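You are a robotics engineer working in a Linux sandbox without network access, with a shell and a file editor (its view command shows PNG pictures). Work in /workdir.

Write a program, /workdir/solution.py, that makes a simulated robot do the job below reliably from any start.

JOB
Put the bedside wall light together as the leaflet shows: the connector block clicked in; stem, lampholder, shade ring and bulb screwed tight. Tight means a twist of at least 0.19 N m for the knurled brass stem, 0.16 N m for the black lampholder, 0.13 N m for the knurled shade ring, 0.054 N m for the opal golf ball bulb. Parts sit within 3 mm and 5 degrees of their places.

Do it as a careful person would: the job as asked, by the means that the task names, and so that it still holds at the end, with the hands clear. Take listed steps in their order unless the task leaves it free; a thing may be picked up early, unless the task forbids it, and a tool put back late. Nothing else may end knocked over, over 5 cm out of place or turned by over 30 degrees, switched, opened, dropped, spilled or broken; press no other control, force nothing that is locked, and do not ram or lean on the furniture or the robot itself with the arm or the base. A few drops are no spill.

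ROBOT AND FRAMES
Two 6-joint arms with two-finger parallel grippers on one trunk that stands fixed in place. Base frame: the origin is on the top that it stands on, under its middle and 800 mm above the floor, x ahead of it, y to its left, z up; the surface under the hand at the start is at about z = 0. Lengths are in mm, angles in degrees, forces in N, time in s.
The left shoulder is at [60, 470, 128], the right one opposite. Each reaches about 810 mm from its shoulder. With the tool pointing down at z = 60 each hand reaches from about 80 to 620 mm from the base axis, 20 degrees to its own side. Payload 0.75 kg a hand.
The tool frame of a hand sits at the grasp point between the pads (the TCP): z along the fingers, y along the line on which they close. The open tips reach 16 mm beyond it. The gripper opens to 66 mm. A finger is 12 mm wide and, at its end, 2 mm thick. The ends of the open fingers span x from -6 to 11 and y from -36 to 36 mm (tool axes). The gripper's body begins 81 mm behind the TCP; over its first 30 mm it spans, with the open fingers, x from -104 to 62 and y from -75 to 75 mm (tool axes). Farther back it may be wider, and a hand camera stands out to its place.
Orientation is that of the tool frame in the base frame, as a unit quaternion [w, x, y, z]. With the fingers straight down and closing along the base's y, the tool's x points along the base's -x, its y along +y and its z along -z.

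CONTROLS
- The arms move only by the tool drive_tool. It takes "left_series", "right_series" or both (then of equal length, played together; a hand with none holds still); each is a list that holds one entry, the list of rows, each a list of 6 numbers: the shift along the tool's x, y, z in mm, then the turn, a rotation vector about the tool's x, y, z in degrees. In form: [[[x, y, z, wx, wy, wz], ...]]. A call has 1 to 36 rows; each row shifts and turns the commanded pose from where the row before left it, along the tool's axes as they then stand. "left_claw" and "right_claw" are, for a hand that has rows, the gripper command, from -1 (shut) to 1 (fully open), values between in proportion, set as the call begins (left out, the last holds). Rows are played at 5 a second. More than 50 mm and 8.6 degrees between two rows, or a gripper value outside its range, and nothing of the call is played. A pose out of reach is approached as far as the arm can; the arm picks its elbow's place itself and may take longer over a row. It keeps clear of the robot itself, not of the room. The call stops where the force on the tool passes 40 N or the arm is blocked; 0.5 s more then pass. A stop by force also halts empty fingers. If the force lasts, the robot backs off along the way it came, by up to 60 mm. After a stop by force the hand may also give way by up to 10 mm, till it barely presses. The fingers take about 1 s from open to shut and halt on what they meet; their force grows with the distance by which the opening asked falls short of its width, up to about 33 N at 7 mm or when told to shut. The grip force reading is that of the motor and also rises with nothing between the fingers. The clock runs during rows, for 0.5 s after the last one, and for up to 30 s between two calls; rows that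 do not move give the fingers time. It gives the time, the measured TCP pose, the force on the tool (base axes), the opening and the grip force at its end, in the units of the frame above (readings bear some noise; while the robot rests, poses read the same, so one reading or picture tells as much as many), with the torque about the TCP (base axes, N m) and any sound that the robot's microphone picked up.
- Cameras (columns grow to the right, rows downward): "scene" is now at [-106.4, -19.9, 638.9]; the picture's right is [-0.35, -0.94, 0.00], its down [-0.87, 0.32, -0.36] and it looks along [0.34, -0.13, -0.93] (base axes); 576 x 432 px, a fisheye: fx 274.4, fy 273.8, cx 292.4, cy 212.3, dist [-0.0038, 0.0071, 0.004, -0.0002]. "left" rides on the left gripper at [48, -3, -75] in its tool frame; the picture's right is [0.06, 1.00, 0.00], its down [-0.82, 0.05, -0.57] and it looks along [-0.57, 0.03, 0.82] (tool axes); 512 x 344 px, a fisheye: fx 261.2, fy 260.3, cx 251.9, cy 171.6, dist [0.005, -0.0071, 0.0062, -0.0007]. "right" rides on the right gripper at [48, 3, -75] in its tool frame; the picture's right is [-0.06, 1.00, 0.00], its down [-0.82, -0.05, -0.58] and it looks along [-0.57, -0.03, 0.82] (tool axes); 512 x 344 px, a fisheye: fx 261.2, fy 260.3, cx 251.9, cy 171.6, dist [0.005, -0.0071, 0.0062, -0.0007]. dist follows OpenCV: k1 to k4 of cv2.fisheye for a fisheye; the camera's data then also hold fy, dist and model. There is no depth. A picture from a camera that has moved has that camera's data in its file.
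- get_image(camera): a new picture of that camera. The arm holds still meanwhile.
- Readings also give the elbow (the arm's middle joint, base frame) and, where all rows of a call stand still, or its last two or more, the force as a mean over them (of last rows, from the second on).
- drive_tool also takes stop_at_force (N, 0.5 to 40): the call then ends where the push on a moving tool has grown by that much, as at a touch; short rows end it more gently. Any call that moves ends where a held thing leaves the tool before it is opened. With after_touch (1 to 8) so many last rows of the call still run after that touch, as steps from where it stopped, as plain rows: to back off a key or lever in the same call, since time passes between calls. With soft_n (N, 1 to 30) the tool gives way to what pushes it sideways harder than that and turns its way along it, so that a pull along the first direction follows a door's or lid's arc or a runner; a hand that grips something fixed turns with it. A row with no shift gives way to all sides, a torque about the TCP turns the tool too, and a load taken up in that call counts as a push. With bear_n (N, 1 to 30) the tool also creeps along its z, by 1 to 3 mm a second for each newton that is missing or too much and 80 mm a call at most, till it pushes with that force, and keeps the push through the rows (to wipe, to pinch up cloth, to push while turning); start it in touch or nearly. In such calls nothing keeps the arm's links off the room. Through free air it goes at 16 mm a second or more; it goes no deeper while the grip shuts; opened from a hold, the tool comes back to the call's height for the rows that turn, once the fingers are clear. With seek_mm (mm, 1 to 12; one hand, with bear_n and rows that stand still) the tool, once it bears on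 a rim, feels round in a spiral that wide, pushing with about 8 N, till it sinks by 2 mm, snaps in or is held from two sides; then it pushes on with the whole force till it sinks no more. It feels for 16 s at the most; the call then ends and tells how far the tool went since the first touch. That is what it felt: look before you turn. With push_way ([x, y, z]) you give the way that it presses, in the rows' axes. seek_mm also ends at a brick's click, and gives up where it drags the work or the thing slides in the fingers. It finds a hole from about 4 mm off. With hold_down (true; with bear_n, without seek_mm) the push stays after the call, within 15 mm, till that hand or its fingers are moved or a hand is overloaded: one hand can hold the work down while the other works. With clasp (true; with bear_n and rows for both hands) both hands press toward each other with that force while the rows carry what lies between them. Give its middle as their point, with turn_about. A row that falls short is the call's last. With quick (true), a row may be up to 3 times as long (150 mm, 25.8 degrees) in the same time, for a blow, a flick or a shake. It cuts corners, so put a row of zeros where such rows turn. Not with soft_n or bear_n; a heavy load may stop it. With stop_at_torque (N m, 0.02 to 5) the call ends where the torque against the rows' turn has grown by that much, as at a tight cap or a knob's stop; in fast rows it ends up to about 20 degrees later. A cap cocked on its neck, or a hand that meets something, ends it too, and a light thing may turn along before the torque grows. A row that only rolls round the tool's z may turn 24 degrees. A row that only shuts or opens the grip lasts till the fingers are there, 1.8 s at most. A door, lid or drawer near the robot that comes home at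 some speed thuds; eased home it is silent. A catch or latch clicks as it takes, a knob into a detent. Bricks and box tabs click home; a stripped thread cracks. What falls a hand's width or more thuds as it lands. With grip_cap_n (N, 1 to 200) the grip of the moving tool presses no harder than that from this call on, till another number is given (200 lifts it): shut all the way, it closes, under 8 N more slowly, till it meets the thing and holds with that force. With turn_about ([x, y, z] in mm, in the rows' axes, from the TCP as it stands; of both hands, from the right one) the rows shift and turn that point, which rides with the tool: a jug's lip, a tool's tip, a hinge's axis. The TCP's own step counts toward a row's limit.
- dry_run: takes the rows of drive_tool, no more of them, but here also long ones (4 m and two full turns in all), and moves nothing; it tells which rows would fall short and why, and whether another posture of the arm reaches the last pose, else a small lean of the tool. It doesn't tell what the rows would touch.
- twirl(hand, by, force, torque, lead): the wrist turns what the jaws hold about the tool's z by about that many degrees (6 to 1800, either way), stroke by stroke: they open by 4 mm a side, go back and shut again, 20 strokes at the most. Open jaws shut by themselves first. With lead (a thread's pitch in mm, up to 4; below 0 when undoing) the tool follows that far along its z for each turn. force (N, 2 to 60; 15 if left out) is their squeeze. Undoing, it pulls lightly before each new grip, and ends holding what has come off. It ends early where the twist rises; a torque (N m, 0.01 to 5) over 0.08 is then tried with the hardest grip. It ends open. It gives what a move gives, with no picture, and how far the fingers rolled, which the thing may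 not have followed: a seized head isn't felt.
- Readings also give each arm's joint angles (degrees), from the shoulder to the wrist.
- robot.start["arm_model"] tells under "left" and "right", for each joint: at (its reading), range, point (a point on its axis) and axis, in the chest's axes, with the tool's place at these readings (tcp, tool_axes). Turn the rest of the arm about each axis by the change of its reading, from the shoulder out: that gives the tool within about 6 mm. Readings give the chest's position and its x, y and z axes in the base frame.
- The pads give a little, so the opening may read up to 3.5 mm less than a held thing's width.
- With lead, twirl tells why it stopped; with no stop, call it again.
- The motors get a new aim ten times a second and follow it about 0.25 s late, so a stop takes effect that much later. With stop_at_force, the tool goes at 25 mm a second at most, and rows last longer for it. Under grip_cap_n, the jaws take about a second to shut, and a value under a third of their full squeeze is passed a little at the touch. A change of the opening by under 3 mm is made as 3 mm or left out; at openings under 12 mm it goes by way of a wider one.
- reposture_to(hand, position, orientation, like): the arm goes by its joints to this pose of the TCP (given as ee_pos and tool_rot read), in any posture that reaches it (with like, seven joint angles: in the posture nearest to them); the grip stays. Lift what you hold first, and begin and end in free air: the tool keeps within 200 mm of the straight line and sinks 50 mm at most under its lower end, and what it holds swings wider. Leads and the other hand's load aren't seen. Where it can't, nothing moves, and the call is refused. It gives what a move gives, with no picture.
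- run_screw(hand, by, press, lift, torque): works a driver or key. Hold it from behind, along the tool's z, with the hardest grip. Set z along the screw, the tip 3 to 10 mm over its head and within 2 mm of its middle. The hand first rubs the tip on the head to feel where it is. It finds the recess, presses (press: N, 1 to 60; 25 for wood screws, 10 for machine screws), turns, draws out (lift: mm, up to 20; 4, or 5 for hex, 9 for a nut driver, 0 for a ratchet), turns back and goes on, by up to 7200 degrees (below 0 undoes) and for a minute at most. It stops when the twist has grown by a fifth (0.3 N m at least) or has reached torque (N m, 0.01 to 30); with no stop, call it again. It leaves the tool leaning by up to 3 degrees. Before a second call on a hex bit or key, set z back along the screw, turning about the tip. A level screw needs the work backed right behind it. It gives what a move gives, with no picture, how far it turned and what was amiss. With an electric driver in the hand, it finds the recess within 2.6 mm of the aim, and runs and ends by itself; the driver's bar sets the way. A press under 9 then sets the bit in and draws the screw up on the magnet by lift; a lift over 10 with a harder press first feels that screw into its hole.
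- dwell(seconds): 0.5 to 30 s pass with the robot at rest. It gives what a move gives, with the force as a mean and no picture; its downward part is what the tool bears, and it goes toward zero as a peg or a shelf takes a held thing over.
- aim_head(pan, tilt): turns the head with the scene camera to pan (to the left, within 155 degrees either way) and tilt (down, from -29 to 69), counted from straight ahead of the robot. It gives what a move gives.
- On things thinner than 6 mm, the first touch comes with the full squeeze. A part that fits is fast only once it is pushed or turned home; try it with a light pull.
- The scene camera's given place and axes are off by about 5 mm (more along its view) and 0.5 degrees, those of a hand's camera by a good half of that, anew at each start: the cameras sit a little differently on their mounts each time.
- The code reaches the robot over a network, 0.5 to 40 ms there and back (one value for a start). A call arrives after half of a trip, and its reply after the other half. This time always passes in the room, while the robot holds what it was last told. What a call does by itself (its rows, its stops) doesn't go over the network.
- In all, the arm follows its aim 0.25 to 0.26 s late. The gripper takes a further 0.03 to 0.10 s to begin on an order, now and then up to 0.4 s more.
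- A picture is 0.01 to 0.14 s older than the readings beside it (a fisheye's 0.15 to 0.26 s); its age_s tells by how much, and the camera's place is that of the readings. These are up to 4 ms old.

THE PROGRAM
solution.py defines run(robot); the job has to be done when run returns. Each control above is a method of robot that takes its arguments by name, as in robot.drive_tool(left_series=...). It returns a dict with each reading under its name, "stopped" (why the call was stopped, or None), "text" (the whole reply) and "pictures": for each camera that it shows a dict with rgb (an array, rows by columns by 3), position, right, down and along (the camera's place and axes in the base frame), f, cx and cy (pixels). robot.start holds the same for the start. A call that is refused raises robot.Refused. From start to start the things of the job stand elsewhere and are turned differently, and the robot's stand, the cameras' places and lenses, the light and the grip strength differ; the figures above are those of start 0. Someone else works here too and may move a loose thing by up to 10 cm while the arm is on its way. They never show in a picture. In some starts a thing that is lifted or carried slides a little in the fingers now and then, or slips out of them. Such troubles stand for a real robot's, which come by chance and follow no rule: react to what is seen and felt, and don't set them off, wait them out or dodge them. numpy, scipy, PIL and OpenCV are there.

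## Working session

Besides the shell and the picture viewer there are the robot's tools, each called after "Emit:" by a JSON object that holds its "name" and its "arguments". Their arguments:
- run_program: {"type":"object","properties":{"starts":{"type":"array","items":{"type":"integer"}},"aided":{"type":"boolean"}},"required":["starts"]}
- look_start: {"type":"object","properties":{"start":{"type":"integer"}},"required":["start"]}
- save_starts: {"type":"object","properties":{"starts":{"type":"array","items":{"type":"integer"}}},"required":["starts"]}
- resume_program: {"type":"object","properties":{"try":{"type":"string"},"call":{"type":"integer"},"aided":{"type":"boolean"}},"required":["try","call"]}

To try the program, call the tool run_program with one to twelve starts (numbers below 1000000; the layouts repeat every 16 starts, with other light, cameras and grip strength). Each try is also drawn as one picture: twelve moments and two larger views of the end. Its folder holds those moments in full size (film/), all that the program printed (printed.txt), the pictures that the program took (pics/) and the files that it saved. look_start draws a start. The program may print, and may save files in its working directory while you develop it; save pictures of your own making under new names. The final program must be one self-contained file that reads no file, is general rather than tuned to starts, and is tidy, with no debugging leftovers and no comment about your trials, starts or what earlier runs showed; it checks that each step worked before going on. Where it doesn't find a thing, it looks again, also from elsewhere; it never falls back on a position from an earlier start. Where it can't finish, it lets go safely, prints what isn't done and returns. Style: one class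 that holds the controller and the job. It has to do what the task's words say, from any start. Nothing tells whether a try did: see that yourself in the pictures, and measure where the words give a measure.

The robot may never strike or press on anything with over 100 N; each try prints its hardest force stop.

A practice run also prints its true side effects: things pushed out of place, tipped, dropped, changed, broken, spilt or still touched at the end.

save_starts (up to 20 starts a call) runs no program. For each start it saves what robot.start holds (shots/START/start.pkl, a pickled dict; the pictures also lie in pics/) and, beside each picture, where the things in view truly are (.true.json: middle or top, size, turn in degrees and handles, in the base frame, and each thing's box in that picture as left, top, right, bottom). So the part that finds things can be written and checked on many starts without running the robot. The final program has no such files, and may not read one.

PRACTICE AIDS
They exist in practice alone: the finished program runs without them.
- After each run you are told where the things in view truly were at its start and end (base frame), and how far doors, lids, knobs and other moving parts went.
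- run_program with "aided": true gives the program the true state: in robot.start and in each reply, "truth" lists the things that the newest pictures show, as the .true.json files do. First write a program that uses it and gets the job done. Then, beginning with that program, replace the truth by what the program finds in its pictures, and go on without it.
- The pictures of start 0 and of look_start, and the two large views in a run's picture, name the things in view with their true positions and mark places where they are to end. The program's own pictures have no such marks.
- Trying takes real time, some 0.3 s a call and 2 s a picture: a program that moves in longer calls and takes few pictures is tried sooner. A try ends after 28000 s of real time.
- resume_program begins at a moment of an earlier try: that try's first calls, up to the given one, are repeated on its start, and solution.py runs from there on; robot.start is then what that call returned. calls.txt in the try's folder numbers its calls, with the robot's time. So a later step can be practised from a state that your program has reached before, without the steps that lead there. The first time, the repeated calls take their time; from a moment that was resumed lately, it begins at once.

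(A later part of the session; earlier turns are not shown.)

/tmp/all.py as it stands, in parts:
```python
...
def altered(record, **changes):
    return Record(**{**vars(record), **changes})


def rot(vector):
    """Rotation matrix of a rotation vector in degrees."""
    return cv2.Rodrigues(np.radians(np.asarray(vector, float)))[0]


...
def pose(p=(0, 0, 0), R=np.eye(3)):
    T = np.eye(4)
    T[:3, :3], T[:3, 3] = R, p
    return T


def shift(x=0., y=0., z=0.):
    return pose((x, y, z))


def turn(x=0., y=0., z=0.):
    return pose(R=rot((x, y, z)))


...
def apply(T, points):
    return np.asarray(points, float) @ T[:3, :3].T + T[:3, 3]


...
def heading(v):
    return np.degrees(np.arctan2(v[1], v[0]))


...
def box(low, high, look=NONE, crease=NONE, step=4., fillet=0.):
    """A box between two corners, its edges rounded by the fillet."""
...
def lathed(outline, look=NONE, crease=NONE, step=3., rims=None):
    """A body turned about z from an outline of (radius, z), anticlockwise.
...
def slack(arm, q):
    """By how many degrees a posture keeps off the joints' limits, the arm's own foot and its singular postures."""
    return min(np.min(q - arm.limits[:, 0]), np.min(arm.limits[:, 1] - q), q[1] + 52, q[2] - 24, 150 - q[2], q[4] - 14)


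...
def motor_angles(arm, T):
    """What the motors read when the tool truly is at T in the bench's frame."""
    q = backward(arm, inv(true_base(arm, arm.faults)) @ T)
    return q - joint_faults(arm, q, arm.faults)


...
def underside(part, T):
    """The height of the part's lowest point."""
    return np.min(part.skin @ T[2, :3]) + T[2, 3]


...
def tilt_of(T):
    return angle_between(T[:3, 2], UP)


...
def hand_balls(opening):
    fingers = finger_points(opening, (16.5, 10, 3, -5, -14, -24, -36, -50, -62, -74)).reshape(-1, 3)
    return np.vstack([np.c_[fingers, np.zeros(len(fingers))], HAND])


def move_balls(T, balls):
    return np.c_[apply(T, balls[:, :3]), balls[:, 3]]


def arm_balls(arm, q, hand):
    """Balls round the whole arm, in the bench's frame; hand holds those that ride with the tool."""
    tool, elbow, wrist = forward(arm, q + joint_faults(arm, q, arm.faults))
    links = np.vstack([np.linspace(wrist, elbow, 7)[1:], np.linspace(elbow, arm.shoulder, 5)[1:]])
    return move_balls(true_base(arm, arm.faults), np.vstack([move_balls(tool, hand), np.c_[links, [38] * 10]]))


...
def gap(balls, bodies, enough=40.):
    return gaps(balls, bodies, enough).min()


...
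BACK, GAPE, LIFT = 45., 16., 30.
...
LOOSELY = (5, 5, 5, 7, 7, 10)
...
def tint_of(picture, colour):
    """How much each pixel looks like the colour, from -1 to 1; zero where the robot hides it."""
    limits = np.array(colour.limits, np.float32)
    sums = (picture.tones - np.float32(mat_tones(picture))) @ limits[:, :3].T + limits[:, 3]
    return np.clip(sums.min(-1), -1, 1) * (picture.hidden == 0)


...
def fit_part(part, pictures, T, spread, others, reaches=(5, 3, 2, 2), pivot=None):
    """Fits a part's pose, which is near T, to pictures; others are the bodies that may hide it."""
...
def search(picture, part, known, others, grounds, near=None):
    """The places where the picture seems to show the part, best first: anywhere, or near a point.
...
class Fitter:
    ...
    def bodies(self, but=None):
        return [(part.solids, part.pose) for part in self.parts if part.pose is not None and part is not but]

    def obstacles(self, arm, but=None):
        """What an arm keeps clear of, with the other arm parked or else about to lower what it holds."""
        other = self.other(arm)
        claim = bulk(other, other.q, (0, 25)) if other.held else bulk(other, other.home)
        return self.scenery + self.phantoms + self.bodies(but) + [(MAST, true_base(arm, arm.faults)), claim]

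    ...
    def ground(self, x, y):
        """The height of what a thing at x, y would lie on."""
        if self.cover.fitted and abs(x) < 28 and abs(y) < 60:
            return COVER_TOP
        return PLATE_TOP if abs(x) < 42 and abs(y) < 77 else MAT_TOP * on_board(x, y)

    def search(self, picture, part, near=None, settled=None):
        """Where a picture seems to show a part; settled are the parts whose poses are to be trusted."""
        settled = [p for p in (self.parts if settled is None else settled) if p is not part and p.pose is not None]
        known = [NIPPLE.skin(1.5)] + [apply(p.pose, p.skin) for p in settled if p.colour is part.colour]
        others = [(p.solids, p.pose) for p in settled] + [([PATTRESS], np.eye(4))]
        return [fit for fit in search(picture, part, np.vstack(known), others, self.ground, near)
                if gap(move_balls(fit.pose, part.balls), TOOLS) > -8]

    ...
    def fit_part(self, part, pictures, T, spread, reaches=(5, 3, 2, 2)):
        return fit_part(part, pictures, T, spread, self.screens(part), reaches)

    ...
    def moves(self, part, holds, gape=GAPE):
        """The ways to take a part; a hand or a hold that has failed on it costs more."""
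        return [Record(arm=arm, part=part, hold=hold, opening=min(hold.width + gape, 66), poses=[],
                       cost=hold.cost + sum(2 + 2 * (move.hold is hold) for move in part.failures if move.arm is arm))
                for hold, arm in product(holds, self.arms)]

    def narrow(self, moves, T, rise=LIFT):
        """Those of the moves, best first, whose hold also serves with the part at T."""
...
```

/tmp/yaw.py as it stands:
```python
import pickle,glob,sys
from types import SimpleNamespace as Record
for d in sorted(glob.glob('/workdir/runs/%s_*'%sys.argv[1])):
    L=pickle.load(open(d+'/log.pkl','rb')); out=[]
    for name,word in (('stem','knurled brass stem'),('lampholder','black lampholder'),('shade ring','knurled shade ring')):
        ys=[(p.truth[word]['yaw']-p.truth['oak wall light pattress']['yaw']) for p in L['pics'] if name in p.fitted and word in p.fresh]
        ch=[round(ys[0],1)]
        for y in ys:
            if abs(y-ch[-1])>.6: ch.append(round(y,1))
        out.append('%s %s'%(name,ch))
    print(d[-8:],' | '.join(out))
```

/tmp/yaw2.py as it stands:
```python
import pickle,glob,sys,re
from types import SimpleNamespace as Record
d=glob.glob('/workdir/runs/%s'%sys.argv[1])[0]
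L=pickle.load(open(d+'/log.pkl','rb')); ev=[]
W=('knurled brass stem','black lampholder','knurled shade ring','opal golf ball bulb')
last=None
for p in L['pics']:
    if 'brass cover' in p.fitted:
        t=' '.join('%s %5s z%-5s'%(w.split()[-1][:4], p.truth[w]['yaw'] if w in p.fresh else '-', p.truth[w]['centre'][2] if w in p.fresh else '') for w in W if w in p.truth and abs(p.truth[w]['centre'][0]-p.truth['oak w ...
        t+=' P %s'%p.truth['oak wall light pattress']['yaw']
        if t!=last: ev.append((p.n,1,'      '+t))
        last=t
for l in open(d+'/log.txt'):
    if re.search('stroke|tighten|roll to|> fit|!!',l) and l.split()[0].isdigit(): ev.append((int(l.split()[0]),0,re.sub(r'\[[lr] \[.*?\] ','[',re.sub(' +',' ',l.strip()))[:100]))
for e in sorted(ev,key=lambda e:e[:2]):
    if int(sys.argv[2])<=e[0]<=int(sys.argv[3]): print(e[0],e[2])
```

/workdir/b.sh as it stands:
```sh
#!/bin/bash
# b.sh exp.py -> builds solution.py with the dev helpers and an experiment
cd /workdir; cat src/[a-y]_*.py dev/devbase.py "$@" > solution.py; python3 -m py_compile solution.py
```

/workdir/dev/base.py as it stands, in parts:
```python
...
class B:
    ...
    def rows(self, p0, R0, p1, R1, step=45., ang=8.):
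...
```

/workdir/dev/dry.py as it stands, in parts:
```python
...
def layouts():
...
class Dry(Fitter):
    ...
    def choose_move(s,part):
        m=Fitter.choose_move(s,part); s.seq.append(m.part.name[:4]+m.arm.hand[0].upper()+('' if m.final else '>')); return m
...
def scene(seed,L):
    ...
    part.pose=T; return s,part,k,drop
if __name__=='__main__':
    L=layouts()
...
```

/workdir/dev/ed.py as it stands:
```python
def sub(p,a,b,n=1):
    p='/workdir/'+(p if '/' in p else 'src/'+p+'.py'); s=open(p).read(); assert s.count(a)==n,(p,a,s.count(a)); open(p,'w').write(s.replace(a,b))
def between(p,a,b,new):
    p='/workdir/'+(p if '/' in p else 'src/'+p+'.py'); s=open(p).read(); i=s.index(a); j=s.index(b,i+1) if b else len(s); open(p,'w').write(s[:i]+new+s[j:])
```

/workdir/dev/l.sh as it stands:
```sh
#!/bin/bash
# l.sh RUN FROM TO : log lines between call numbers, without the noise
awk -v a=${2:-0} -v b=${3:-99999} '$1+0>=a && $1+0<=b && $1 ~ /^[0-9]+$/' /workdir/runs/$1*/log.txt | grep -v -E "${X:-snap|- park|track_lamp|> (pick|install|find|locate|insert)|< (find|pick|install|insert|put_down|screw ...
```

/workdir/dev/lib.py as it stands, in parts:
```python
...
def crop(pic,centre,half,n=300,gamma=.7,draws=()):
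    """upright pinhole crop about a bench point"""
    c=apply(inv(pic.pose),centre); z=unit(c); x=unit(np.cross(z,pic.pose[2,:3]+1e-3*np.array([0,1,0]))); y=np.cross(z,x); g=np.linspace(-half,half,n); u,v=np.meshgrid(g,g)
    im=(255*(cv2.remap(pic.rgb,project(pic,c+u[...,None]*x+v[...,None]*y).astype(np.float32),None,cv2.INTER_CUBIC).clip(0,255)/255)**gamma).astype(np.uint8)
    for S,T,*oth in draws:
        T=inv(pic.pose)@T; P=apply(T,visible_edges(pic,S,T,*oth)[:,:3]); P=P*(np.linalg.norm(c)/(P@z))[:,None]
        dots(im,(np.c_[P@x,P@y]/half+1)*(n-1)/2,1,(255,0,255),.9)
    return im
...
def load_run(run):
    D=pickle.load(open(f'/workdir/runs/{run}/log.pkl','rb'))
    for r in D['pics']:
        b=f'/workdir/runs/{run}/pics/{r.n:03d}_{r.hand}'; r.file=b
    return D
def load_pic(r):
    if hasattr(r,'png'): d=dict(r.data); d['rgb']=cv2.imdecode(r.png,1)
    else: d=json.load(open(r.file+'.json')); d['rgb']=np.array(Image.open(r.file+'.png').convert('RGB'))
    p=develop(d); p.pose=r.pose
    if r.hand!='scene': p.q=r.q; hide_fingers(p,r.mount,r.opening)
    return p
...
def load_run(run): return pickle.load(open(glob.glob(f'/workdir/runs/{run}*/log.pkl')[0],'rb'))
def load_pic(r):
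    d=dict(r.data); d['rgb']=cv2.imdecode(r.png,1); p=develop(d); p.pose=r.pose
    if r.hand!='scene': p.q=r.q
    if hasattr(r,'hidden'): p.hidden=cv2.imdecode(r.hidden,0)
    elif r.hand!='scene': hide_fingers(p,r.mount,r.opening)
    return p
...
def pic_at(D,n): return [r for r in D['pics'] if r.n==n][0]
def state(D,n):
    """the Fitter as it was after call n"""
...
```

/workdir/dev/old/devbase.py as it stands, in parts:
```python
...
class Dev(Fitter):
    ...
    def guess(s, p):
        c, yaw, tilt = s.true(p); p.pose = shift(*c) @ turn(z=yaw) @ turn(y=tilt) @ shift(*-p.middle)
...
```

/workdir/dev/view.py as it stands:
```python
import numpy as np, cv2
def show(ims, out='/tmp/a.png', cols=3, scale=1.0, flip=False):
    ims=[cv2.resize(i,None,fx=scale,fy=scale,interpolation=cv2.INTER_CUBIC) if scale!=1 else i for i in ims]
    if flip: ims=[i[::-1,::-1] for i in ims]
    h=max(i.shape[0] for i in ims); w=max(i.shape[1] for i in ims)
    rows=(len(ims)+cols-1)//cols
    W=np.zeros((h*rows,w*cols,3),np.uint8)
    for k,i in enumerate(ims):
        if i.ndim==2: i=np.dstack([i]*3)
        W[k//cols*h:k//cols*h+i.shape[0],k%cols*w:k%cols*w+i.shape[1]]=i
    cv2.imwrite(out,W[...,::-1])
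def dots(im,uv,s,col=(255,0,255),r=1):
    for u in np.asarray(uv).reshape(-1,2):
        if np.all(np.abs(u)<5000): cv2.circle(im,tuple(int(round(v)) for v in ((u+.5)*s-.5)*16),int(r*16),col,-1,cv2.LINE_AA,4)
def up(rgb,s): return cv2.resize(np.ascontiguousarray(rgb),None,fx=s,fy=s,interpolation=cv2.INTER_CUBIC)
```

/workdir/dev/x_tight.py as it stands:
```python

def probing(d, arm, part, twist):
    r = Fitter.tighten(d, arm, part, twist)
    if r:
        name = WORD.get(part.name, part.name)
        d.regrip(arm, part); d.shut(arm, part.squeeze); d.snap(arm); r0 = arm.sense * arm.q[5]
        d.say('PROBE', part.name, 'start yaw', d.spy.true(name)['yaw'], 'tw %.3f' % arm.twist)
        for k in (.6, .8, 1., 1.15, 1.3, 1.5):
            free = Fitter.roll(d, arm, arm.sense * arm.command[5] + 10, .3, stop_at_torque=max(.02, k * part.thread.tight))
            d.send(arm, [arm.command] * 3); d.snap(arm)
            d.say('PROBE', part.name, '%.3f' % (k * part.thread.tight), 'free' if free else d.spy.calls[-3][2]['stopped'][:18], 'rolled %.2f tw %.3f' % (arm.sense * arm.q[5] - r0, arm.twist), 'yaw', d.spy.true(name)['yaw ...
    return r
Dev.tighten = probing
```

View /tmp/a.png

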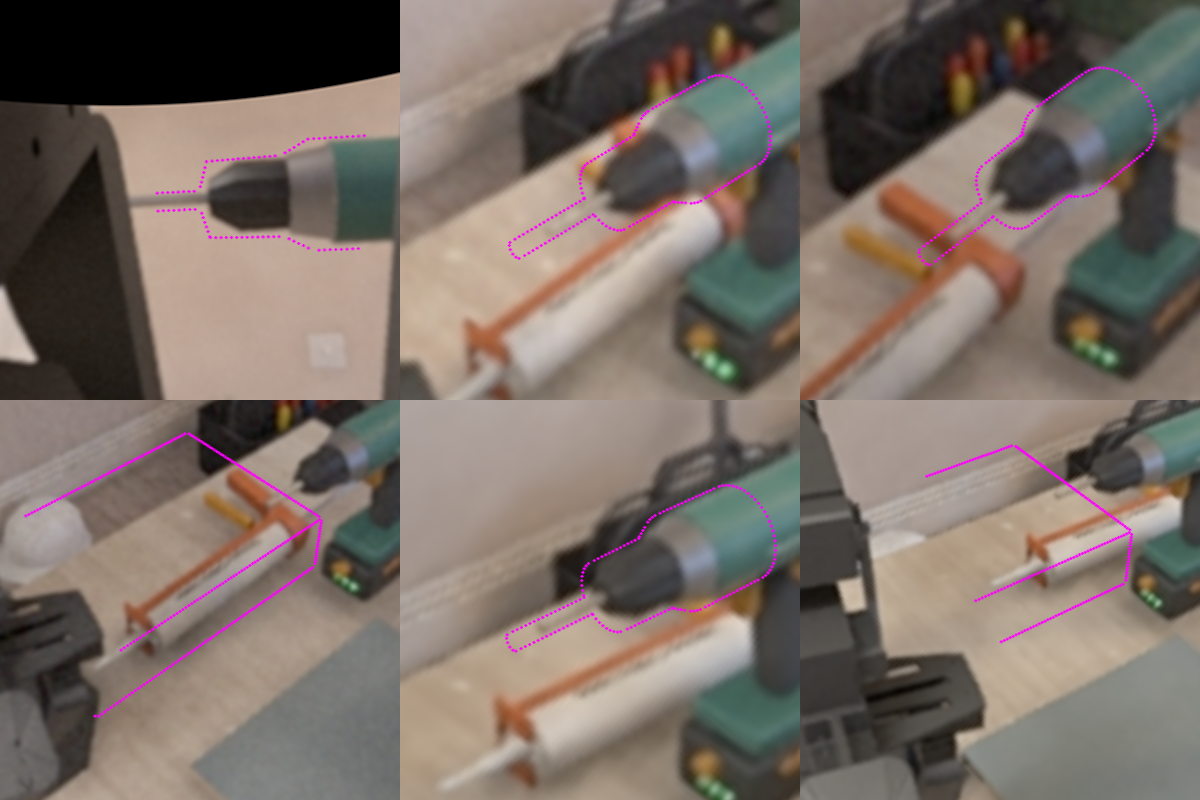

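```bash
cd /workdir && python3 - <<'E'
exec(open('/workdir/dev/ed.py').read())
between('e_room', "# The space round the kit's board", "KEEP_OUT =", '''# The space round the kit's board that the arms keep out of: the tools beyond the board's
# far side and ends, the nose of the drill among them, the leaflet that leans there, and the table.
TOOLS = [([box((148, -385, 0), (400, -255, 32)), box((180, -365, 0), (400, -275, 420)),
           box((150, 240, 0), (400, 700, 260)), box((130, 380, 0), (400, 700, 110)),
           box((-180, 470, 0), (160, 700, 75)), box((-120, -760, 0), (400, -570, 190))], np.eye(4)),
         ([lathed([(0, 2), (11, 2), (11, 48), (23, 55), (23, 95), (31, 110), (31, 160), (0, 160)])],
          shift(0, 420, 208) @ turn(y=90)),
         ([box((-38, -90, 0), (38, 90, 165))], shift(-24, -586) @ turn(z=30)),
         ([box((0, -250, 0), (200, 250, 340))], shift(140) @ turn(y=36))]
''')
E
cat > dev/takemap.py <<'E'
# takemap.py SEED0 N [PARTINDEX] : can a moved part be taken? (choose_move only)
import sys; A=sys.argv[:]; src=open('/workdir/dev/dry.py').read(); exec(src[:src.index("if __name__")])
L=layouts(); bad=0; t=time.time(); n=0
for seed in range(int(A[1]),int(A[1])+int(A[2])):
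    rng=np.random.default_rng(seed); i=int(A[3]) if len(A)>3 else seed%8; k=int(rng.integers(len(L)))
    s,part,k,_=scene(k+len(L)*i,L); T0=L[k][1][part.name]
    for _ in range(500):
        m=apply(T0,part.middle)[:2]; xy=m+rot((0,0,rng.uniform(0,360)))[:2,0]*rng.uniform(60,100); T=shift(*xy)@turn(z=rng.uniform(-25,25))@shift(*-m)@T0; T=shift(z=s.ground(*xy)-underside(part,T))@T
        if s.ground(*xy)<20 and gap(move_balls(shift(z=2.5)@T,part.balls),s.scenery+s.bodies(part))>1: break
    part.pose=T; n+=1
    try: s.choose_move(part)
    except RuntimeError as e: bad+=1; print(seed,'L%d'%k,part.name,apply(T,part.middle).round(0),'h%.0f t%.0f'%(heading(T[:3,2] if tilt_of(T)>10 else T[:3,0]),tilt_of(T)),e,flush=True)
print(bad,'of',n,'%.0fs'%(time.time()-t))
E
./b.sh; rm -f /tmp/lay.pkl; python3 dev/takemap.py 0 1; python3 - <<'E'
exec(open('/workdir/dev/lib.py').read())
D=pickle.load(open('/workdir/runs/032_start36/log.pkl','rb'))
s=state(D,81); m=s.choose_move(s.cover); print(m.final,m.cost,180-tilt_of(m.hold.tool))
E
(timeout 500 python3 dev/takemap.py 0 400 1 > /tmp/m1.txt & timeout 500 python3 dev/takemap.py 1000 800 > /tmp/m2.txt; wait); cat /tmp/m1.txt /tmp/m2.txt
```

```text
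0 of 1 0s
True 3.0365947033435274 0.00011459665253710227
0 of 400 95s
1111 L12 bulb [ 129. -396.   18.] h106 t71 no hand can take it from where it lies
1247 L12 bulb [ 127. -397.   18.] h111 t71 no hand can take it from where it lies
1298 L10 stem [-156.  332.   12.] h-76 t90 no hand can take it from where it lies
```

```bash
cd /workdir && cat > /tmp/t4.py <<'E'
import sys; A=sys.argv[:]; src=open('/workdir/dev/dry.py').read(); exec(src[:src.index("if __name__")])
L=layouts()
from collections import Counter
for seed in map(int,A[1:]):
    rng=np.random.default_rng(seed); i=seed%8; k=int(rng.integers(len(L)))
    s,part,k,_=scene(k+len(L)*i,L); T0=L[k][1][part.name]
    for _ in range(500):
        m=apply(T0,part.middle)[:2]; xy=m+rot((0,0,rng.uniform(0,360)))[:2,0]*rng.uniform(60,100); T=shift(*xy)@turn(z=rng.uniform(-25,25))@shift(*-m)@T0; T=shift(z=s.ground(*xy)-underside(part,T))@T
        if s.ground(*xy)<20 and gap(move_balls(shift(z=2.5)@T,part.balls),s.scenery+s.bodies(part))>1: break
    part.pose=T; arm=s.arms[int(T[1,3]<0)]; bodies=s.obstacles(arm,part); rows=[]
    for hold in part.holds+part.spare:
      for spin in part.spins:
        tool=part.pose@spin@hold.tool
        if tool[2,2]>=.1 or abs(abs(tool[2,1])-hold.slant)>.6: continue
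        path=[motor_angles(arm,T) for T in (tool, tool @ shift(z=-BACK), shift(z=LIFT) @ tool, tool @ shift(z=-BACK / 2))]
        balls=np.vstack([arm_balls(arm,q,hand_balls(hold.width+8)) for q in path])
        g=[round(gap(balls,[([so],T)]),1) for sol,T in bodies for so in sol]; names=[(i,j) for i,(sol,T) in enumerate(bodies) for j,so in enumerate(sol)]
        sl=min(slack(arm,q) for q in path); j=np.argmin(g)
        rows.append((min(sl-1,g[j]-2,100-max(abs(q[3]) for q in path),165-max(abs(q[5]) for q in path)),'lean %.0f slack %.0f q %s gap %s %s'%(180-tilt_of(tool),sl,path[0].round(),g[j],names[j])))
    print(seed,part.name,len(s.narrow(s.moves(part,part.holds+part.spare,8),T)))
    for r in sorted(rows,key=lambda r:-r[0])[:4]: print('  %.1f'%r[0],r[1])
E
python3 /tmp/t4.py 1111 1247 1298
```

```text
1111 bulb 0
  -4.6 lean 32 slack 4 q [   4.   -4.  145.   56.   18. -147.] gap -2.6 (0, 0)
  -4.6 lean 28 slack 2 q [ 22.  -4. 144. -40.  16. -38.] gap -2.6 (0, 0)
  -4.6 lean 28 slack 2 q [ 21.  -5. 144. -39.  16. 139.] gap -2.6 (0, 0)
  -4.8 lean 35 slack 5 q [  -0.   -3.  144.   63.   25. -158.] gap -2.8 (0, 0)
1247 bulb 0
  -3.3 lean 31 slack 7 q [ 29.  -2. 143. -56.  25. -21.] gap -1.3 (0, 0)
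  -3.4 lean 28 slack -1 q [ 19.  -6. 145. -32.  13. 128.] gap -1.4 (0, 0)
  -3.5 lean 28 slack -0 q [ 20.  -5. 145. -34.  14. -49.] gap -1.5 (0, 0)
  -3.6 lean 31 slack 7 q [ 27.  -3. 143. -56.  25. 157.] gap -1.6 (0, 0)
1298 stem 0
  -1.4 lean 60 slack 3 q [123.  15. 147. -41.  76. 166.] gap 0.9 (5, 0)
  -1.5 lean 30 slack -1 q [ 39.  -7. 151.  25.  62.  33.] gap 1.5 (5, 0)
  -1.8 lean 30 slack -1 q [  40.   -8.  151.   25.   62. -146.] gap 0.4 (5, 0)
  -1.8 lean 45 slack -1 q [117.   2. 151. -39.  68. -23.] gap 0.4 (5, 0)
```

```bash
cd /workdir; ./b.sh dev/x_tight.py
```

```text
(no output)
```

Emit:
{"name": "run_program", "arguments": {"starts": [36], "aided": true}}

```text
start 36: the program ran to its end; ended at 1494 s after 749 calls; force stops 0; side effects: none; picture: runs/033_start36/film.png
truly, at the start (base frame, mm): brass wall light cover middle [268.0, 207.0, 25.0], turned 162.0 degrees; brass lampholder cup middle [364.0, -47.0, 20.0], turned 162.0 degrees; enamel dish shade middle [305.0, -205.0, 25.0], turned -90.0 degrees; lever connector block middle [176.0, 15.0, 19.0], turned 170.0 degrees; knurled brass stem middle [175.0, 225.0, 40.0], turned -90.0 degrees; black lampholder middle [266.0, 98.0, 31.0], turned -25.0 degrees; knurled shade ring middle [143.0, -162.0, 19.0], turned 24.0 degrees; opal golf ball bulb middle [393.0, -331.0, 36.0], turned -165.0 degrees; arbor press ram middle [475.0, -330.0, 190.0], slid to -0.0 (shut 0.0, open 40.0); drill driver chuck middle [337.0, 410.0, 208.0], turned to -0.0 degrees (shut 0.0, open 360.0); oak wall light pattress middle [260.0, -10.0, 40.0], turned -90.0 degrees; wall kit board middle [260.0, -10.0, 14.0], turned -90.0 degrees; bedside wall light leaflet middle [528.0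, 4.0, 133.0], turned -87.0 degrees; drill driver trigger middle [432.0, 410.0, 160.0], slid to -0.0 (shut 0.0, open 8.0); laser level switch middle [540.0, 300.0, 88.0], turned to -8.0 degrees (shut -8.0, open 8.0); drill driver direction switch middle [462.0, 406.0, 175.0], slid to 0.0 (shut 0.0, open 8.0)
truly, at the end (base frame, mm): brass wall light cover middle [259.0, -10.0, 43.0], turned 89.0 degrees; enamel dish shade middle [259.0, -10.0, 132.0], turned 97.0 degrees; knurled brass stem middle [260.0, -10.0, 83.0], turned 53.0 degrees; black lampholder middle [260.0, -10.0, 124.0], turned -92.0 degrees; knurled shade ring middle [260.0, -10.0, 129.0], turned 150.0 degrees; opal golf ball bulb middle [260.0, -10.0, 169.0], turned 173.0 degrees; drill driver chuck middle [337.0, 410.0, 208.0], turned to -0.0 degrees (shut 0.0, open 360.0); oak wall light pattress middle [260.0, -10.0, 40.0], turned -91.0 degrees; wall kit board middle [260.0, -10.0, 14.0], turned -90.0 degrees; glue gun switch middle [250.0, -620.0, 149.0], turned to -8.0 degrees (shut -8.0, open 8.0); drill driver trigger middle [432.0, 410.0, 160.0], slid to -0.0 (shut 0.0, open 8.0)
truly, parts that move: arbor press ram slides from 0 (shut) to 40 (open) mm: -0 at the start, -0 to -0 on the way, -0 at the end; drill driver chuck turns from 0 (shut) to 360 (open) degrees: -0 at the start, -0 to -0 on the way, -0 at the end; drill driver trigger slides from 0 (shut) to 8 (open) mm: -0 at the start, -0 to -0 on the way, -0 at the end; laser level switch turns from -8 (shut) to 8 (open) degrees: -8 at the start, -8 to -8 on the way, -8 at the end; drill driver direction switch slides from 0 (shut) to 8 (open) mm: 0 at the start, 0 to 0 on the way, 0 at the end; drill driver battery release button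 slides from 0 (shut) to 4 (open) mm: -0 at the start, -0 to -0 on the way, -0 at the end; glue gun switch turns from -8 (shut) to 8 (open) degrees: -8 at the start, -8 to -8 on the way, -8 at the end; arbor press lever turns from 0 (shut) to 100 (open) degrees: -0 at the start, -0 to -0 on the way, -0 at the end
connector block: fitted
brass cover: fitted
stem: fitted
cup: fitted
lampholder: fitted
shade: fitted
shade ring: fitted
bulb: the arm was stopped on its way
bulb: the arm was stopped on its way
bulb: fitted
The wall light is put together.
```

```bash
cd /workdir && grep -E "PROBE" runs/033_*/log.txt | cut -c1-160; python3 /tmp/yaw.py 033
```

```text
 215  412     PROBE stem start yaw 62.0 tw -0.000
 218  415     PROBE stem 0.114 stopped in row 5 ( rolled 0.08 tw 0.022 yaw 62.0
 221  418     PROBE stem 0.152 stopped in row 5 ( rolled 0.13 tw -0.040 yaw 61.0
 224  421     PROBE stem 0.190 stopped in row 6 ( rolled 0.52 tw -0.010 yaw 61.0
 227  426     PROBE stem 0.218 stopped in row 9 ( rolled 1.52 tw 0.002 yaw 61.0
 230  431     PROBE stem 0.247 stopped in row 11  rolled 2.80 tw -0.125 yaw 61.0
 233  436     PROBE stem 0.285 stopped in row 12  rolled 4.02 tw 0.020 yaw 61.0
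 400  778     PROBE lampholder start yaw -81.0 tw -0.012
 403  781     PROBE lampholder 0.096 stopped in row 4 ( rolled 0.13 tw -0.004 yaw -81.0
 406  784     PROBE lampholder 0.128 stopped in row 4 ( rolled 0.26 tw -0.045 yaw -81.0
 409  787     PROBE lampholder 0.160 stopped in row 5 ( rolled 0.44 tw -0.007 yaw -81.0
 412  792     PROBE lampholder 0.184 stopped in row 8 ( rolled 1.13 tw -0.061 yaw -82.0
 415  796     PROBE lampholder 0.208 stopped in row 9 ( rolled 1.91 tw -0.018 yaw -82.0
 418  810     PROBE lampholder 0.240 free rolled 10.81 tw 0.145 yaw -86.0
 558 1091     PROBE shade ring start yaw 154.0 tw 0.036
 561 1094     PROBE shade ring 0.078 stopped in row 4 ( rolled 0.23 tw -0.032 yaw 154.0
 564 1098     PROBE shade ring 0.104 stopped in row 6 ( rolled 1.18 tw -0.010 yaw 153.0
 567 1103     PROBE shade ring 0.130 stopped in row 11  rolled 2.86 tw -0.022 yaw 152.0
 570 1108     PROBE shade ring 0.149 stopped in row 10  rolled 4.26 tw -0.024 yaw 152.0
 573 1111     PROBE shade ring 0.169 stopped in row 7 ( rolled 4.91 tw -0.013 yaw 152.0
 576 1116     PROBE shade ring 0.195 stopped in row 11  rolled 6.38 tw 0.005 yaw 150.0
 722 1456    PROBE bulb start yaw 173.0 tw 0.030
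 725 1459    PROBE bulb 0.032 stopped in row 4 ( rolled 0.00 tw -0.001 yaw 173.0
 728 1461    PROBE bulb 0.043 stopped in row 4 ( rolled -0.00 tw -0.003 yaw 173.0
 731 1464    PROBE bulb 0.054 stopped in row 4 ( rolled 0.10 tw -0.032 yaw 173.0
 734 1466    PROBE bulb 0.062 stopped in row 4 ( rolled 0.09 tw -0.003 yaw 173.0
 737 1469    PROBE bulb 0.070 stopped in row 4 ( rolled 0.17 tw -0.021 yaw 173.0
 740 1472    PROBE bulb 0.081 stopped in row 4 ( rolled 0.28 tw -0.012 yaw 173.0
_start36 stem [152.0, 151.0, 152.0, 155.0, 147.0, 145.0, 144.0] | lampholder [5.0, 7.0, 1.0, 2.0, 1.0, 0.0, -1.0, -2.0, -1.0] | shade ring [241.0]
```

```bash
cd /workdir && grep -l PROBE runs/*/log.txt; grep -h PROBE runs/02*/log.txt | cut -c1-100 | head -40; python3 /tmp/yaw2.py 033_start36 370 590 | grep -v "!!" | cut -c1-110; grep -E "XX|!! " runs/033_*/log.txt | grep -v -E "torque grew|snap|click" | cut -c1-240
```

```text
runs/025_start0/log.txt
runs/026_start1/log.txt
runs/026_start13/log.txt
runs/026_start2/log.txt
runs/026_start4/log.txt
runs/026_start5/log.txt
runs/026_start7/log.txt
runs/033_start36/log.txt
 491 1019 PROBE before 0.1 (array([  0.0,   0.0, 129.0]), 179.0, 0, True)
 493 1022 PROBE 0.1 True roll -163.58691891355377
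 499 1031 PROBE before 0.13 (array([  0.0,   0.0, 129.0]), 178.0, 0, True)
 501 1034 PROBE 0.13 True roll -164.5273788662605
 506 1042 PROBE before 0.16 (array([  0.0,   0.0, 129.0]), 179.0, 0, True)
 508 1047 PROBE 0.16 True roll -161.7994915726003
 513 1054 PROBE before 0.19 (array([  0.0,   0.0, 129.0]), 177.0, 0, True)
 515 1060 PROBE 0.19 True roll -160.17356517908428
 520 1067 PROBE before 0.23 (array([  0.0,   0.0, 129.0]), 176.0, 0, True)
 522 1074 PROBE 0.23 True roll -156.97436092935303
 530 1085 PROBE before 0.28 (array([  0.0,   0.0, 129.0]), 174.0, 0, True)
 532 1090 PROBE 0.28 True roll -161.3751132695752
 537 1097 PROBE after (array([  0.0,   0.0, 129.0]), 171.0, 0, True)
 658 1361 PROBE before 0.04 (array([  0.0,   0.0, 169.0]), -71.0, 0, True)
 660 1364 PROBE 0.04 True roll -164.985957190295
 669 1376 PROBE before 0.055 (array([  0.0,   0.0, 169.0]), -72.0, 0, True)
 671 1379 PROBE 0.055 True roll -164.88875413285578
 680 1391 PROBE before 0.07 (array([  1.0,   0.0, 169.0]), -72.0, 0, True)
 682 1394 PROBE 0.07 True roll -164.6801666151682
 687 1402 PROBE before 0.085 (array([  0.0,   0.0, 169.0]), -72.0, 0, True)
 689 1405 PROBE 0.085 True roll -164.97209552277937
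 694 1412 PROBE before 0.1 (array([  0.0,   0.0, 169.0]), -72.0, 0, True)
 696 1416 PROBE 0.1 True roll -164.79432438023014
 705 1428 PROBE before 0.13 (array([  0.0,   0.0, 169.0]), -72.0, 0, True)
 707 1431 PROBE 0.13 True roll -164.78694844043696
 712 1438 PROBE before 0.17 (array([  0.0,   0.0, 169.0]), -72.0, 0, True)
 714 1442 PROBE 0.17 True roll -164.79603462926752
 719 1449 PROBE before 0.22 (array([  0.0,   0.0, 169.0]), -73.0, 0, True)
 721 1453 PROBE 0.22 True roll -164.70670965692713
 726 1460 PROBE after (array([  0.0,   0.0, 169.0]), -73.0, 0, True)
 668 1340 PROBE -1 0.02 stop roll -0.1 tw -0.01
 669 1341 PROBE -1 0.035 stop roll -0.5 tw 0.01
 670 1342 PROBE -1 0.05 stop roll -0.9 tw -0.05
 671 1353 PROBE -1 0.07 free roll -14.4 tw -0.09
 672 1360 PROBE -1 0.3 free roll -49.4 tw -0.05
 675 1396 PROBE 1 0.02 stop roll -8.2 tw 0.01
 676 1397 PROBE 1 0.03 stop roll -7.7 tw -0.02
 677 1398 PROBE 1 0.04 stop roll -7.5 tw -0.03
 678 1401 PROBE 1 0.055 stop roll -5.8 tw -0.11
 679 1405 PROBE 1 0.07 stop roll -1.9 tw -0.02
371       stem  61.0 z83.0  lamp -22.0 z124.0 P -91.0
378 378 744 - stroke True [t1 r-117 o26.8 F[ 2.1 -4.4 5.3] tw-0.17]
382       stem  65.0 z83.0  lamp -69.0 z124.0 P -90.0
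389 389 766 roll to -136.6 at -152.9 tw 0.02
393       stem  56.0 z83.0  lamp -81.0 z124.0 P -91.0
400       stem  56.0 z84.0  lamp -81.0 z124.0 P -91.0
403       stem  56.0 z83.0  lamp -81.0 z124.0 P -91.0
412       stem  56.0 z83.0  lamp -82.0 z124.0 P -91.0
418 418 810 - tighten True [t0 r-155 o26.3 F[ 2.6 -6.8 6.8] tw0.14] cpu 3
418       stem  54.0 z83.0  lamp -86.0 z124.0 P -91.0
426 426 826 > fit shade
449       stem     - z      lamp -86.0 z124.0 P -91.0
473       stem  54.0 z83.0  lamp -86.0 z124.0 P -91.0
477 477 921 > fit shade ring
477       stem     - z      lamp -86.0 z124.0 P -91.0
481       stem  54.0 z83.0  lamp -86.0 z124.0 P -91.0
483       stem     - z      lamp -86.0 z124.0 P -91.0
485       stem  54.0 z83.0  lamp -86.0 z124.0 P -91.0
493       stem     - z      lamp -86.0 z124.0 P -91.0
496       stem     - z      lamp -86.0 z124.0 ring 166.0 z173.0 P -91.0
502       stem     - z      lamp -86.0 z124.0 ring 162.0 z164.0 P -91.0
510 510 988 - stroke False [t1 r164 o41.2 F[0.6 0.5 0.7] tw0.03]
514       stem     - z      lamp -85.0 z124.0 ring -168.0 z134.0 P -90.0
519 519 1011 - stroke False [t1 r164 o41.3 F[ 3.7 5.9 10.7] tw0.02]
523       stem     - z      lamp -85.0 z124.0 ring -138.0 z132.0 P -90.0
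528 528 1037 - stroke False [t0 r80 o41.2 F[0.8 2.0 0.1] tw0.05]
532       stem     - z      lamp -85.0 z124.0 ring -23.0 z130.0 P -90.0
539 539 1061 - stroke True [t0 r15 o41.3 F[1.6 4.7 4.3] tw-0.19]
543       stem     - z      lamp -83.0 z124.0 ring 160.0 z129.0 P -90.0
547 547 1078 roll to -137.2 at -159.5 tw -0.02
551       stem     - z      lamp -89.0 z124.0 ring 154.0 z129.0 P -90.0
564       stem     - z      lamp -89.0 z124.0 ring 153.0 z129.0 P -91.0
567       stem     - z      lamp -90.0 z124.0 ring 152.0 z129.0 P -91.0
570       stem     - z      lamp -91.0 z124.0 ring 152.0 z129.0 P -91.0
576 576 1116 - tighten True [t0 r-159 o40.9 F[2.7 5.4 3.8] tw0.01]
576       stem     - z      lamp -92.0 z124.0 ring 150.0 z129.0 P -91.0
586       stem  53.0 z83.0  lamp -92.0 z124.0 ring 150.0 z129.0 P -91.0
588 588 1141 > fit bulb
588       stem     - z      lamp -92.0 z124.0 ring 150.0 z129.0 P -91.0
 599 1170  XX find the arm was stopped on its way
 610 1200  XX find the arm was stopped on its way
```

```bash
cd /workdir && X="nothing" dev/l.sh 033 588 625 | head -50; cat > /tmp/t5.py <<'E'
exec(open('/workdir/dev/lib.py').read())
D=load_run('033')
for n in (598,599,610):
    name,k,r=D['calls'][n-1]; print(n,name,{a:(len(b[0]) if 'series' in a else b) for a,b in k.items()}); print('   ',r['text'][:900].replace('\n',' | '))
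E
python3 /tmp/t5.py
```

```text
 588 1141 . snap right [39.9 -73.3 258.4] sd [3.3 1.5] [-7.2 9.8] True
 588 1141 fit shade ring <[0.0 0.0 122.2] t0.0 h0> -> <[0.8 0.2 121.6] t1.0 h0> 0.79 of 161
 588 1141 fit shade ring <[0.0 0.0 131.2] t0.0 h0> -> <[0.5 0.2 131.1] t1.9 h0> 0.27 of 189
 588 1141 fit shade ring <[0.0 0.0 140.2] t0.0 h0> -> <[0.4 -0.2 135.4] t2.9 h0> 0.34 of 228
 588 1141 fit shade ring <[0.0 0.0 149.2] t0.0 h0> -> <[1.6 -0.4 148.1] t2.3 h0> 0.07 of 249
 588 1141 < inspect True shade ring: mine [0.7 0.2 128.1] t1.0 ERR [0.7 0.2 -0.9] t0 y150 
 588 1141 < fit cpu 6
 588 1141 > fit bulb
 588 1141 == MARK find bulb
 588 1141 > find bulb
 589 1145 - park 
 590 1145 - survey 
 590 1145 > locate bulb [135.0 -322.9 35.0]
 592 1150 . snap right [24.2 -371.7 149.7] sd [3.3 1.5] [-7.2 9.8] True
 592 1150 < locate False bulb: mine [135.0 -322.9 35.0] t91.6 ERR [-3.6 -4.3 -1.0] t95 y-164 
 592 1150 == MARK inspect bulb
 592 1150 > inspect bulb
 594 1154 . snap right [-96.5 -90.4 278.2] SIGHT sd [3.3 1.5] [-7.3 9.6] True
 596 1158 . snap right [44.1 -78.4 313.3] SIGHT sd [3.3 1.5] [-7.4 9.7] True
 596 1158 fit bulb <[0.0 0.0 132.0] t0.0 h0> -> <[-2.2 -2.1 130.5] t3.3 h-0> 0.22 of 188
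 596 1158 fit bulb <[0.0 0.0 137.7] t0.0 h0> -> <[6.8 3.9 138.2] t10.2 h-145> 0.18 of 198
 596 1158 fit bulb <[0.0 0.0 143.3] t0.0 h0> -> <[1.8 -1.2 143.6] t5.2 h0> 0.18 of 208
 596 1158 fit bulb <[0.0 0.0 149.0] t0.0 h0> -> <[2.0 -3.4 148.6] t7.3 h0> 0.20 of 229
 596 1158 < inspect False bulb: unknown; true [138.6 -318.6 36.0] 
 598 1163 . snap right [62.9 -538.5 264.4] sd [3.3 1.5] [-7.4 9.7] True
 599 1170 XX find the arm was stopped on its way
 599 1170 > recover None
 599 1170 < recover 
 599 1170 == MARK find bulb
 599 1170 > find bulb
 600 1176 - park 
 601 1176 - survey 
 601 1176 > locate bulb [135.2 -322.9 34.9]
 603 1181 . snap right [23.8 -373.4 152.7] sd [3.3 1.5] [-7.4 9.7] True
 603 1181 < locate False bulb: mine [135.2 -322.9 34.9] t91.5 ERR [-3.4 -4.3 -1.1] t95 y-164 
 603 1181 == MARK inspect bulb
 603 1181 > inspect bulb
 605 1184 . snap right [-95.9 -90.3 277.2] SIGHT sd [3.3 1.5] [-7.4 9.7] True
 607 1189 . snap right [44.3 -78.4 312.4] SIGHT sd [3.3 1.5] [-7.4 9.8] True
 607 1189 fit bulb <[0.0 0.0 132.0] t0.0 h0> -> <[-1.5 -1.6 130.8] t1.1 h-0> 0.20 of 190
 607 1189 fit bulb <[0.0 0.0 137.7] t0.0 h0> -> <[2.7 4.9 136.7] t5.2 h-0> 0.21 of 199
 607 1189 fit bulb <[0.0 0.0 143.3] t0.0 h0> -> <[1.1 -0.5 143.3] t4.4 h0> 0.19 of 208
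 607 1189 fit bulb <[0.0 0.0 149.0] t0.0 h0> -> <[1.1 -3.3 147.7] t7.0 h0> 0.22 of 230
 607 1189 < inspect False bulb: unknown; true [138.6 -318.6 36.0] 
 609 1194 . snap right [64.0 -537.9 264.2] sd [3.3 1.5] [-7.4 9.8] True
 610 1200 XX find the arm was stopped on its way
 610 1200 > recover None
 610 1200 < recover 
 610 1200 == MARK find bulb
 610 1200 > find bulb
598 get_image {'camera': 'right'}
    taken
599 drive_tool {'right_series': 25}
    time: 1169.5 | left_ee_pos: [1.4, 282.8, 234.7] | left_tool_rot: [0.004, 0.808, 0.59, 0.0] | left_wrist_force: [0.0, 0.8, 0.3] | left_moment: [-0.01, -0.02, 0.0] | left_opening: 66.0 | left_grasp_force: 0.1 | left_joint angles: [107.8, -31.1, 0.0, 117.5, -0.4, 93.4, 0.0] | left_elbow: [92.0, 569.0, 416.0] | right_ee_pos: [74.8, -516.5, 201.5] | right_tool_rot: [0.206, 0.294, 0.919, 0.166] | right_wrist_force: [-2.8, -4.7, 3.9] | right_moment: [0.12, -0.16, 0.0] | right_opening: 65.9 | right_grasp_force: 0.1 | right_joint angles: [-133.8, -48.3, 0.0, 138.1, 14.0, 117.7, -94.9] | right_elbow: [188.0, -337.0, 372.0] | right hand out of reach, approached as far as the arm can: row 22 (row 22: the arm would meet the robot's body; short by 17.0 mm and 1.0 degrees) | right joints allow a turn about the tool's z of: [90.0, 0.0] | chest position: [-0.1, -0.0, 128.0] | chest axes: [[1.0, 0.0, 0.0], [0.0, 1.0, 0.0], [0.0, 0.0, 1.0]] | head
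610 drive_tool {'right_series': 25}
    time: 1200.0 | left_ee_pos: [1.4, 282.8, 234.7] | left_tool_rot: [0.004, 0.808, 0.59, 0.0] | left_wrist_force: [0.3, 1.0, 0.9] | left_moment: [0.0, 0.01, 0.02] | left_opening: 66.0 | left_grasp_force: 0.1 | left_joint angles: [107.8, -31.1, 0.0, 117.5, -0.4, 93.4, 0.0] | left_elbow: [92.0, 569.0, 416.0] | right_ee_pos: [76.3, -514.9, 201.3] | right_tool_rot: [0.206, 0.296, 0.917, 0.169] | right_wrist_force: [-2.1, -2.7, 3.5] | right_moment: [0.12, -0.2, 0.02] | right_opening: 65.9 | right_grasp_force: 0.0 | right_joint angles: [-133.9, -48.7, 0.0, 138.3, 14.0, 118.1, -94.5] | right_elbow: [189.1, -336.3, 370.9] | right hand out of reach, approached as far as the arm can: row 22 (row 22: the arm would meet the robot's body; short by 17.0 mm and 1.0 degrees) | right joints allow a turn about the tool's z of: [90.0, 0.0] | chest position: [-0.1, -0.0, 128.0] | chest axes: [[1.0, 0.0, 0.0], [0.0, 1.0, 0.0], [0.0, 0.0, 1.0]] | head p
```

```bash
cd /workdir && X="nothing" dev/l.sh 033 611 630 | head -14; cat > /tmp/t6.py <<'E'
exec(open('/workdir/dev/lib.py').read())
D=load_run('033'); ims=[]
for n in (592,603,614):
    r=pic_at(D,n); p=load_pic(r); s=state(D,n); part=s.parts[-1]; part.pose=r.poses['bulb']; near=apply(part.pose,part.middle)
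    F=s.search(p,part,near); f=s.fit_part(part,[p],part.pose,LOOSELY)
    print(n,[(round(x.score,2),round(x.share,2),round(x.guess.score,2),x.guess.rest,x.guess.yaw,apply(x.pose,part.middle).round()) for x in F],'tracked %.2f of %d'%(f.share,f.count),apply(f.pose,part.middle).round())
    t=tint_of(p,part.colour); q=altered(p,rgb=np.dstack([(t+1)*127]*3).astype(np.float32))
    ims+=[crop(p,near,75,330,draws=[(part.solids,f.pose)]),crop(q,near,75,330,gamma=1)]
show(ims[::2]+ims[1::2],cols=3)
E
python3 /tmp/t6.py
```

```text
 611 1206 - park 
 612 1206 - survey 
 612 1206 > locate bulb [135.0 -322.9 34.9]
 614 1211 . snap right [24.0 -371.7 149.6] sd [3.3 1.5] [-7.4 9.8] True
 614 1211 < locate False bulb: mine [135.0 -322.9 34.9] t91.5 ERR [-3.6 -4.3 -1.1] t95 y-164 
 614 1211 == MARK inspect bulb
 614 1211 > inspect bulb
 616 1215 . snap right [-96.0 -90.0 276.9] SIGHT sd [3.3 1.5] [-7.4 9.7] True
 618 1219 . snap right [44.5 -78.0 312.3] SIGHT sd [3.3 1.5] [-7.4 9.8] True
 618 1219 fit bulb <[0.0 0.0 132.0] t0.0 h0> -> <[-1.8 -0.9 130.0] t2.4 h-0> 0.21 of 191
 618 1219 fit bulb <[0.0 0.0 137.7] t0.0 h0> -> <[0.3 -0.8 136.1] t1.1 h0> 0.21 of 186
 618 1219 fit bulb <[0.0 0.0 143.3] t0.0 h0> -> <[1.9 -1.1 143.0] t5.1 h0> 0.18 of 206
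 618 1219 fit bulb <[0.0 0.0 149.0] t0.0 h0> -> <[1.9 -3.0 148.3] t5.2 h0> 0.20 of 229
 618 1219 < inspect False bulb: unknown; true [138.6 -318.6 36.0] 
592 [] tracked 0.50 of 119 [ 134. -324.   39.]
603 [] tracked 0.29 of 112 [ 136. -322.   34.]
614 [] tracked 0.34 of 111 [ 136. -323.   35.]
```

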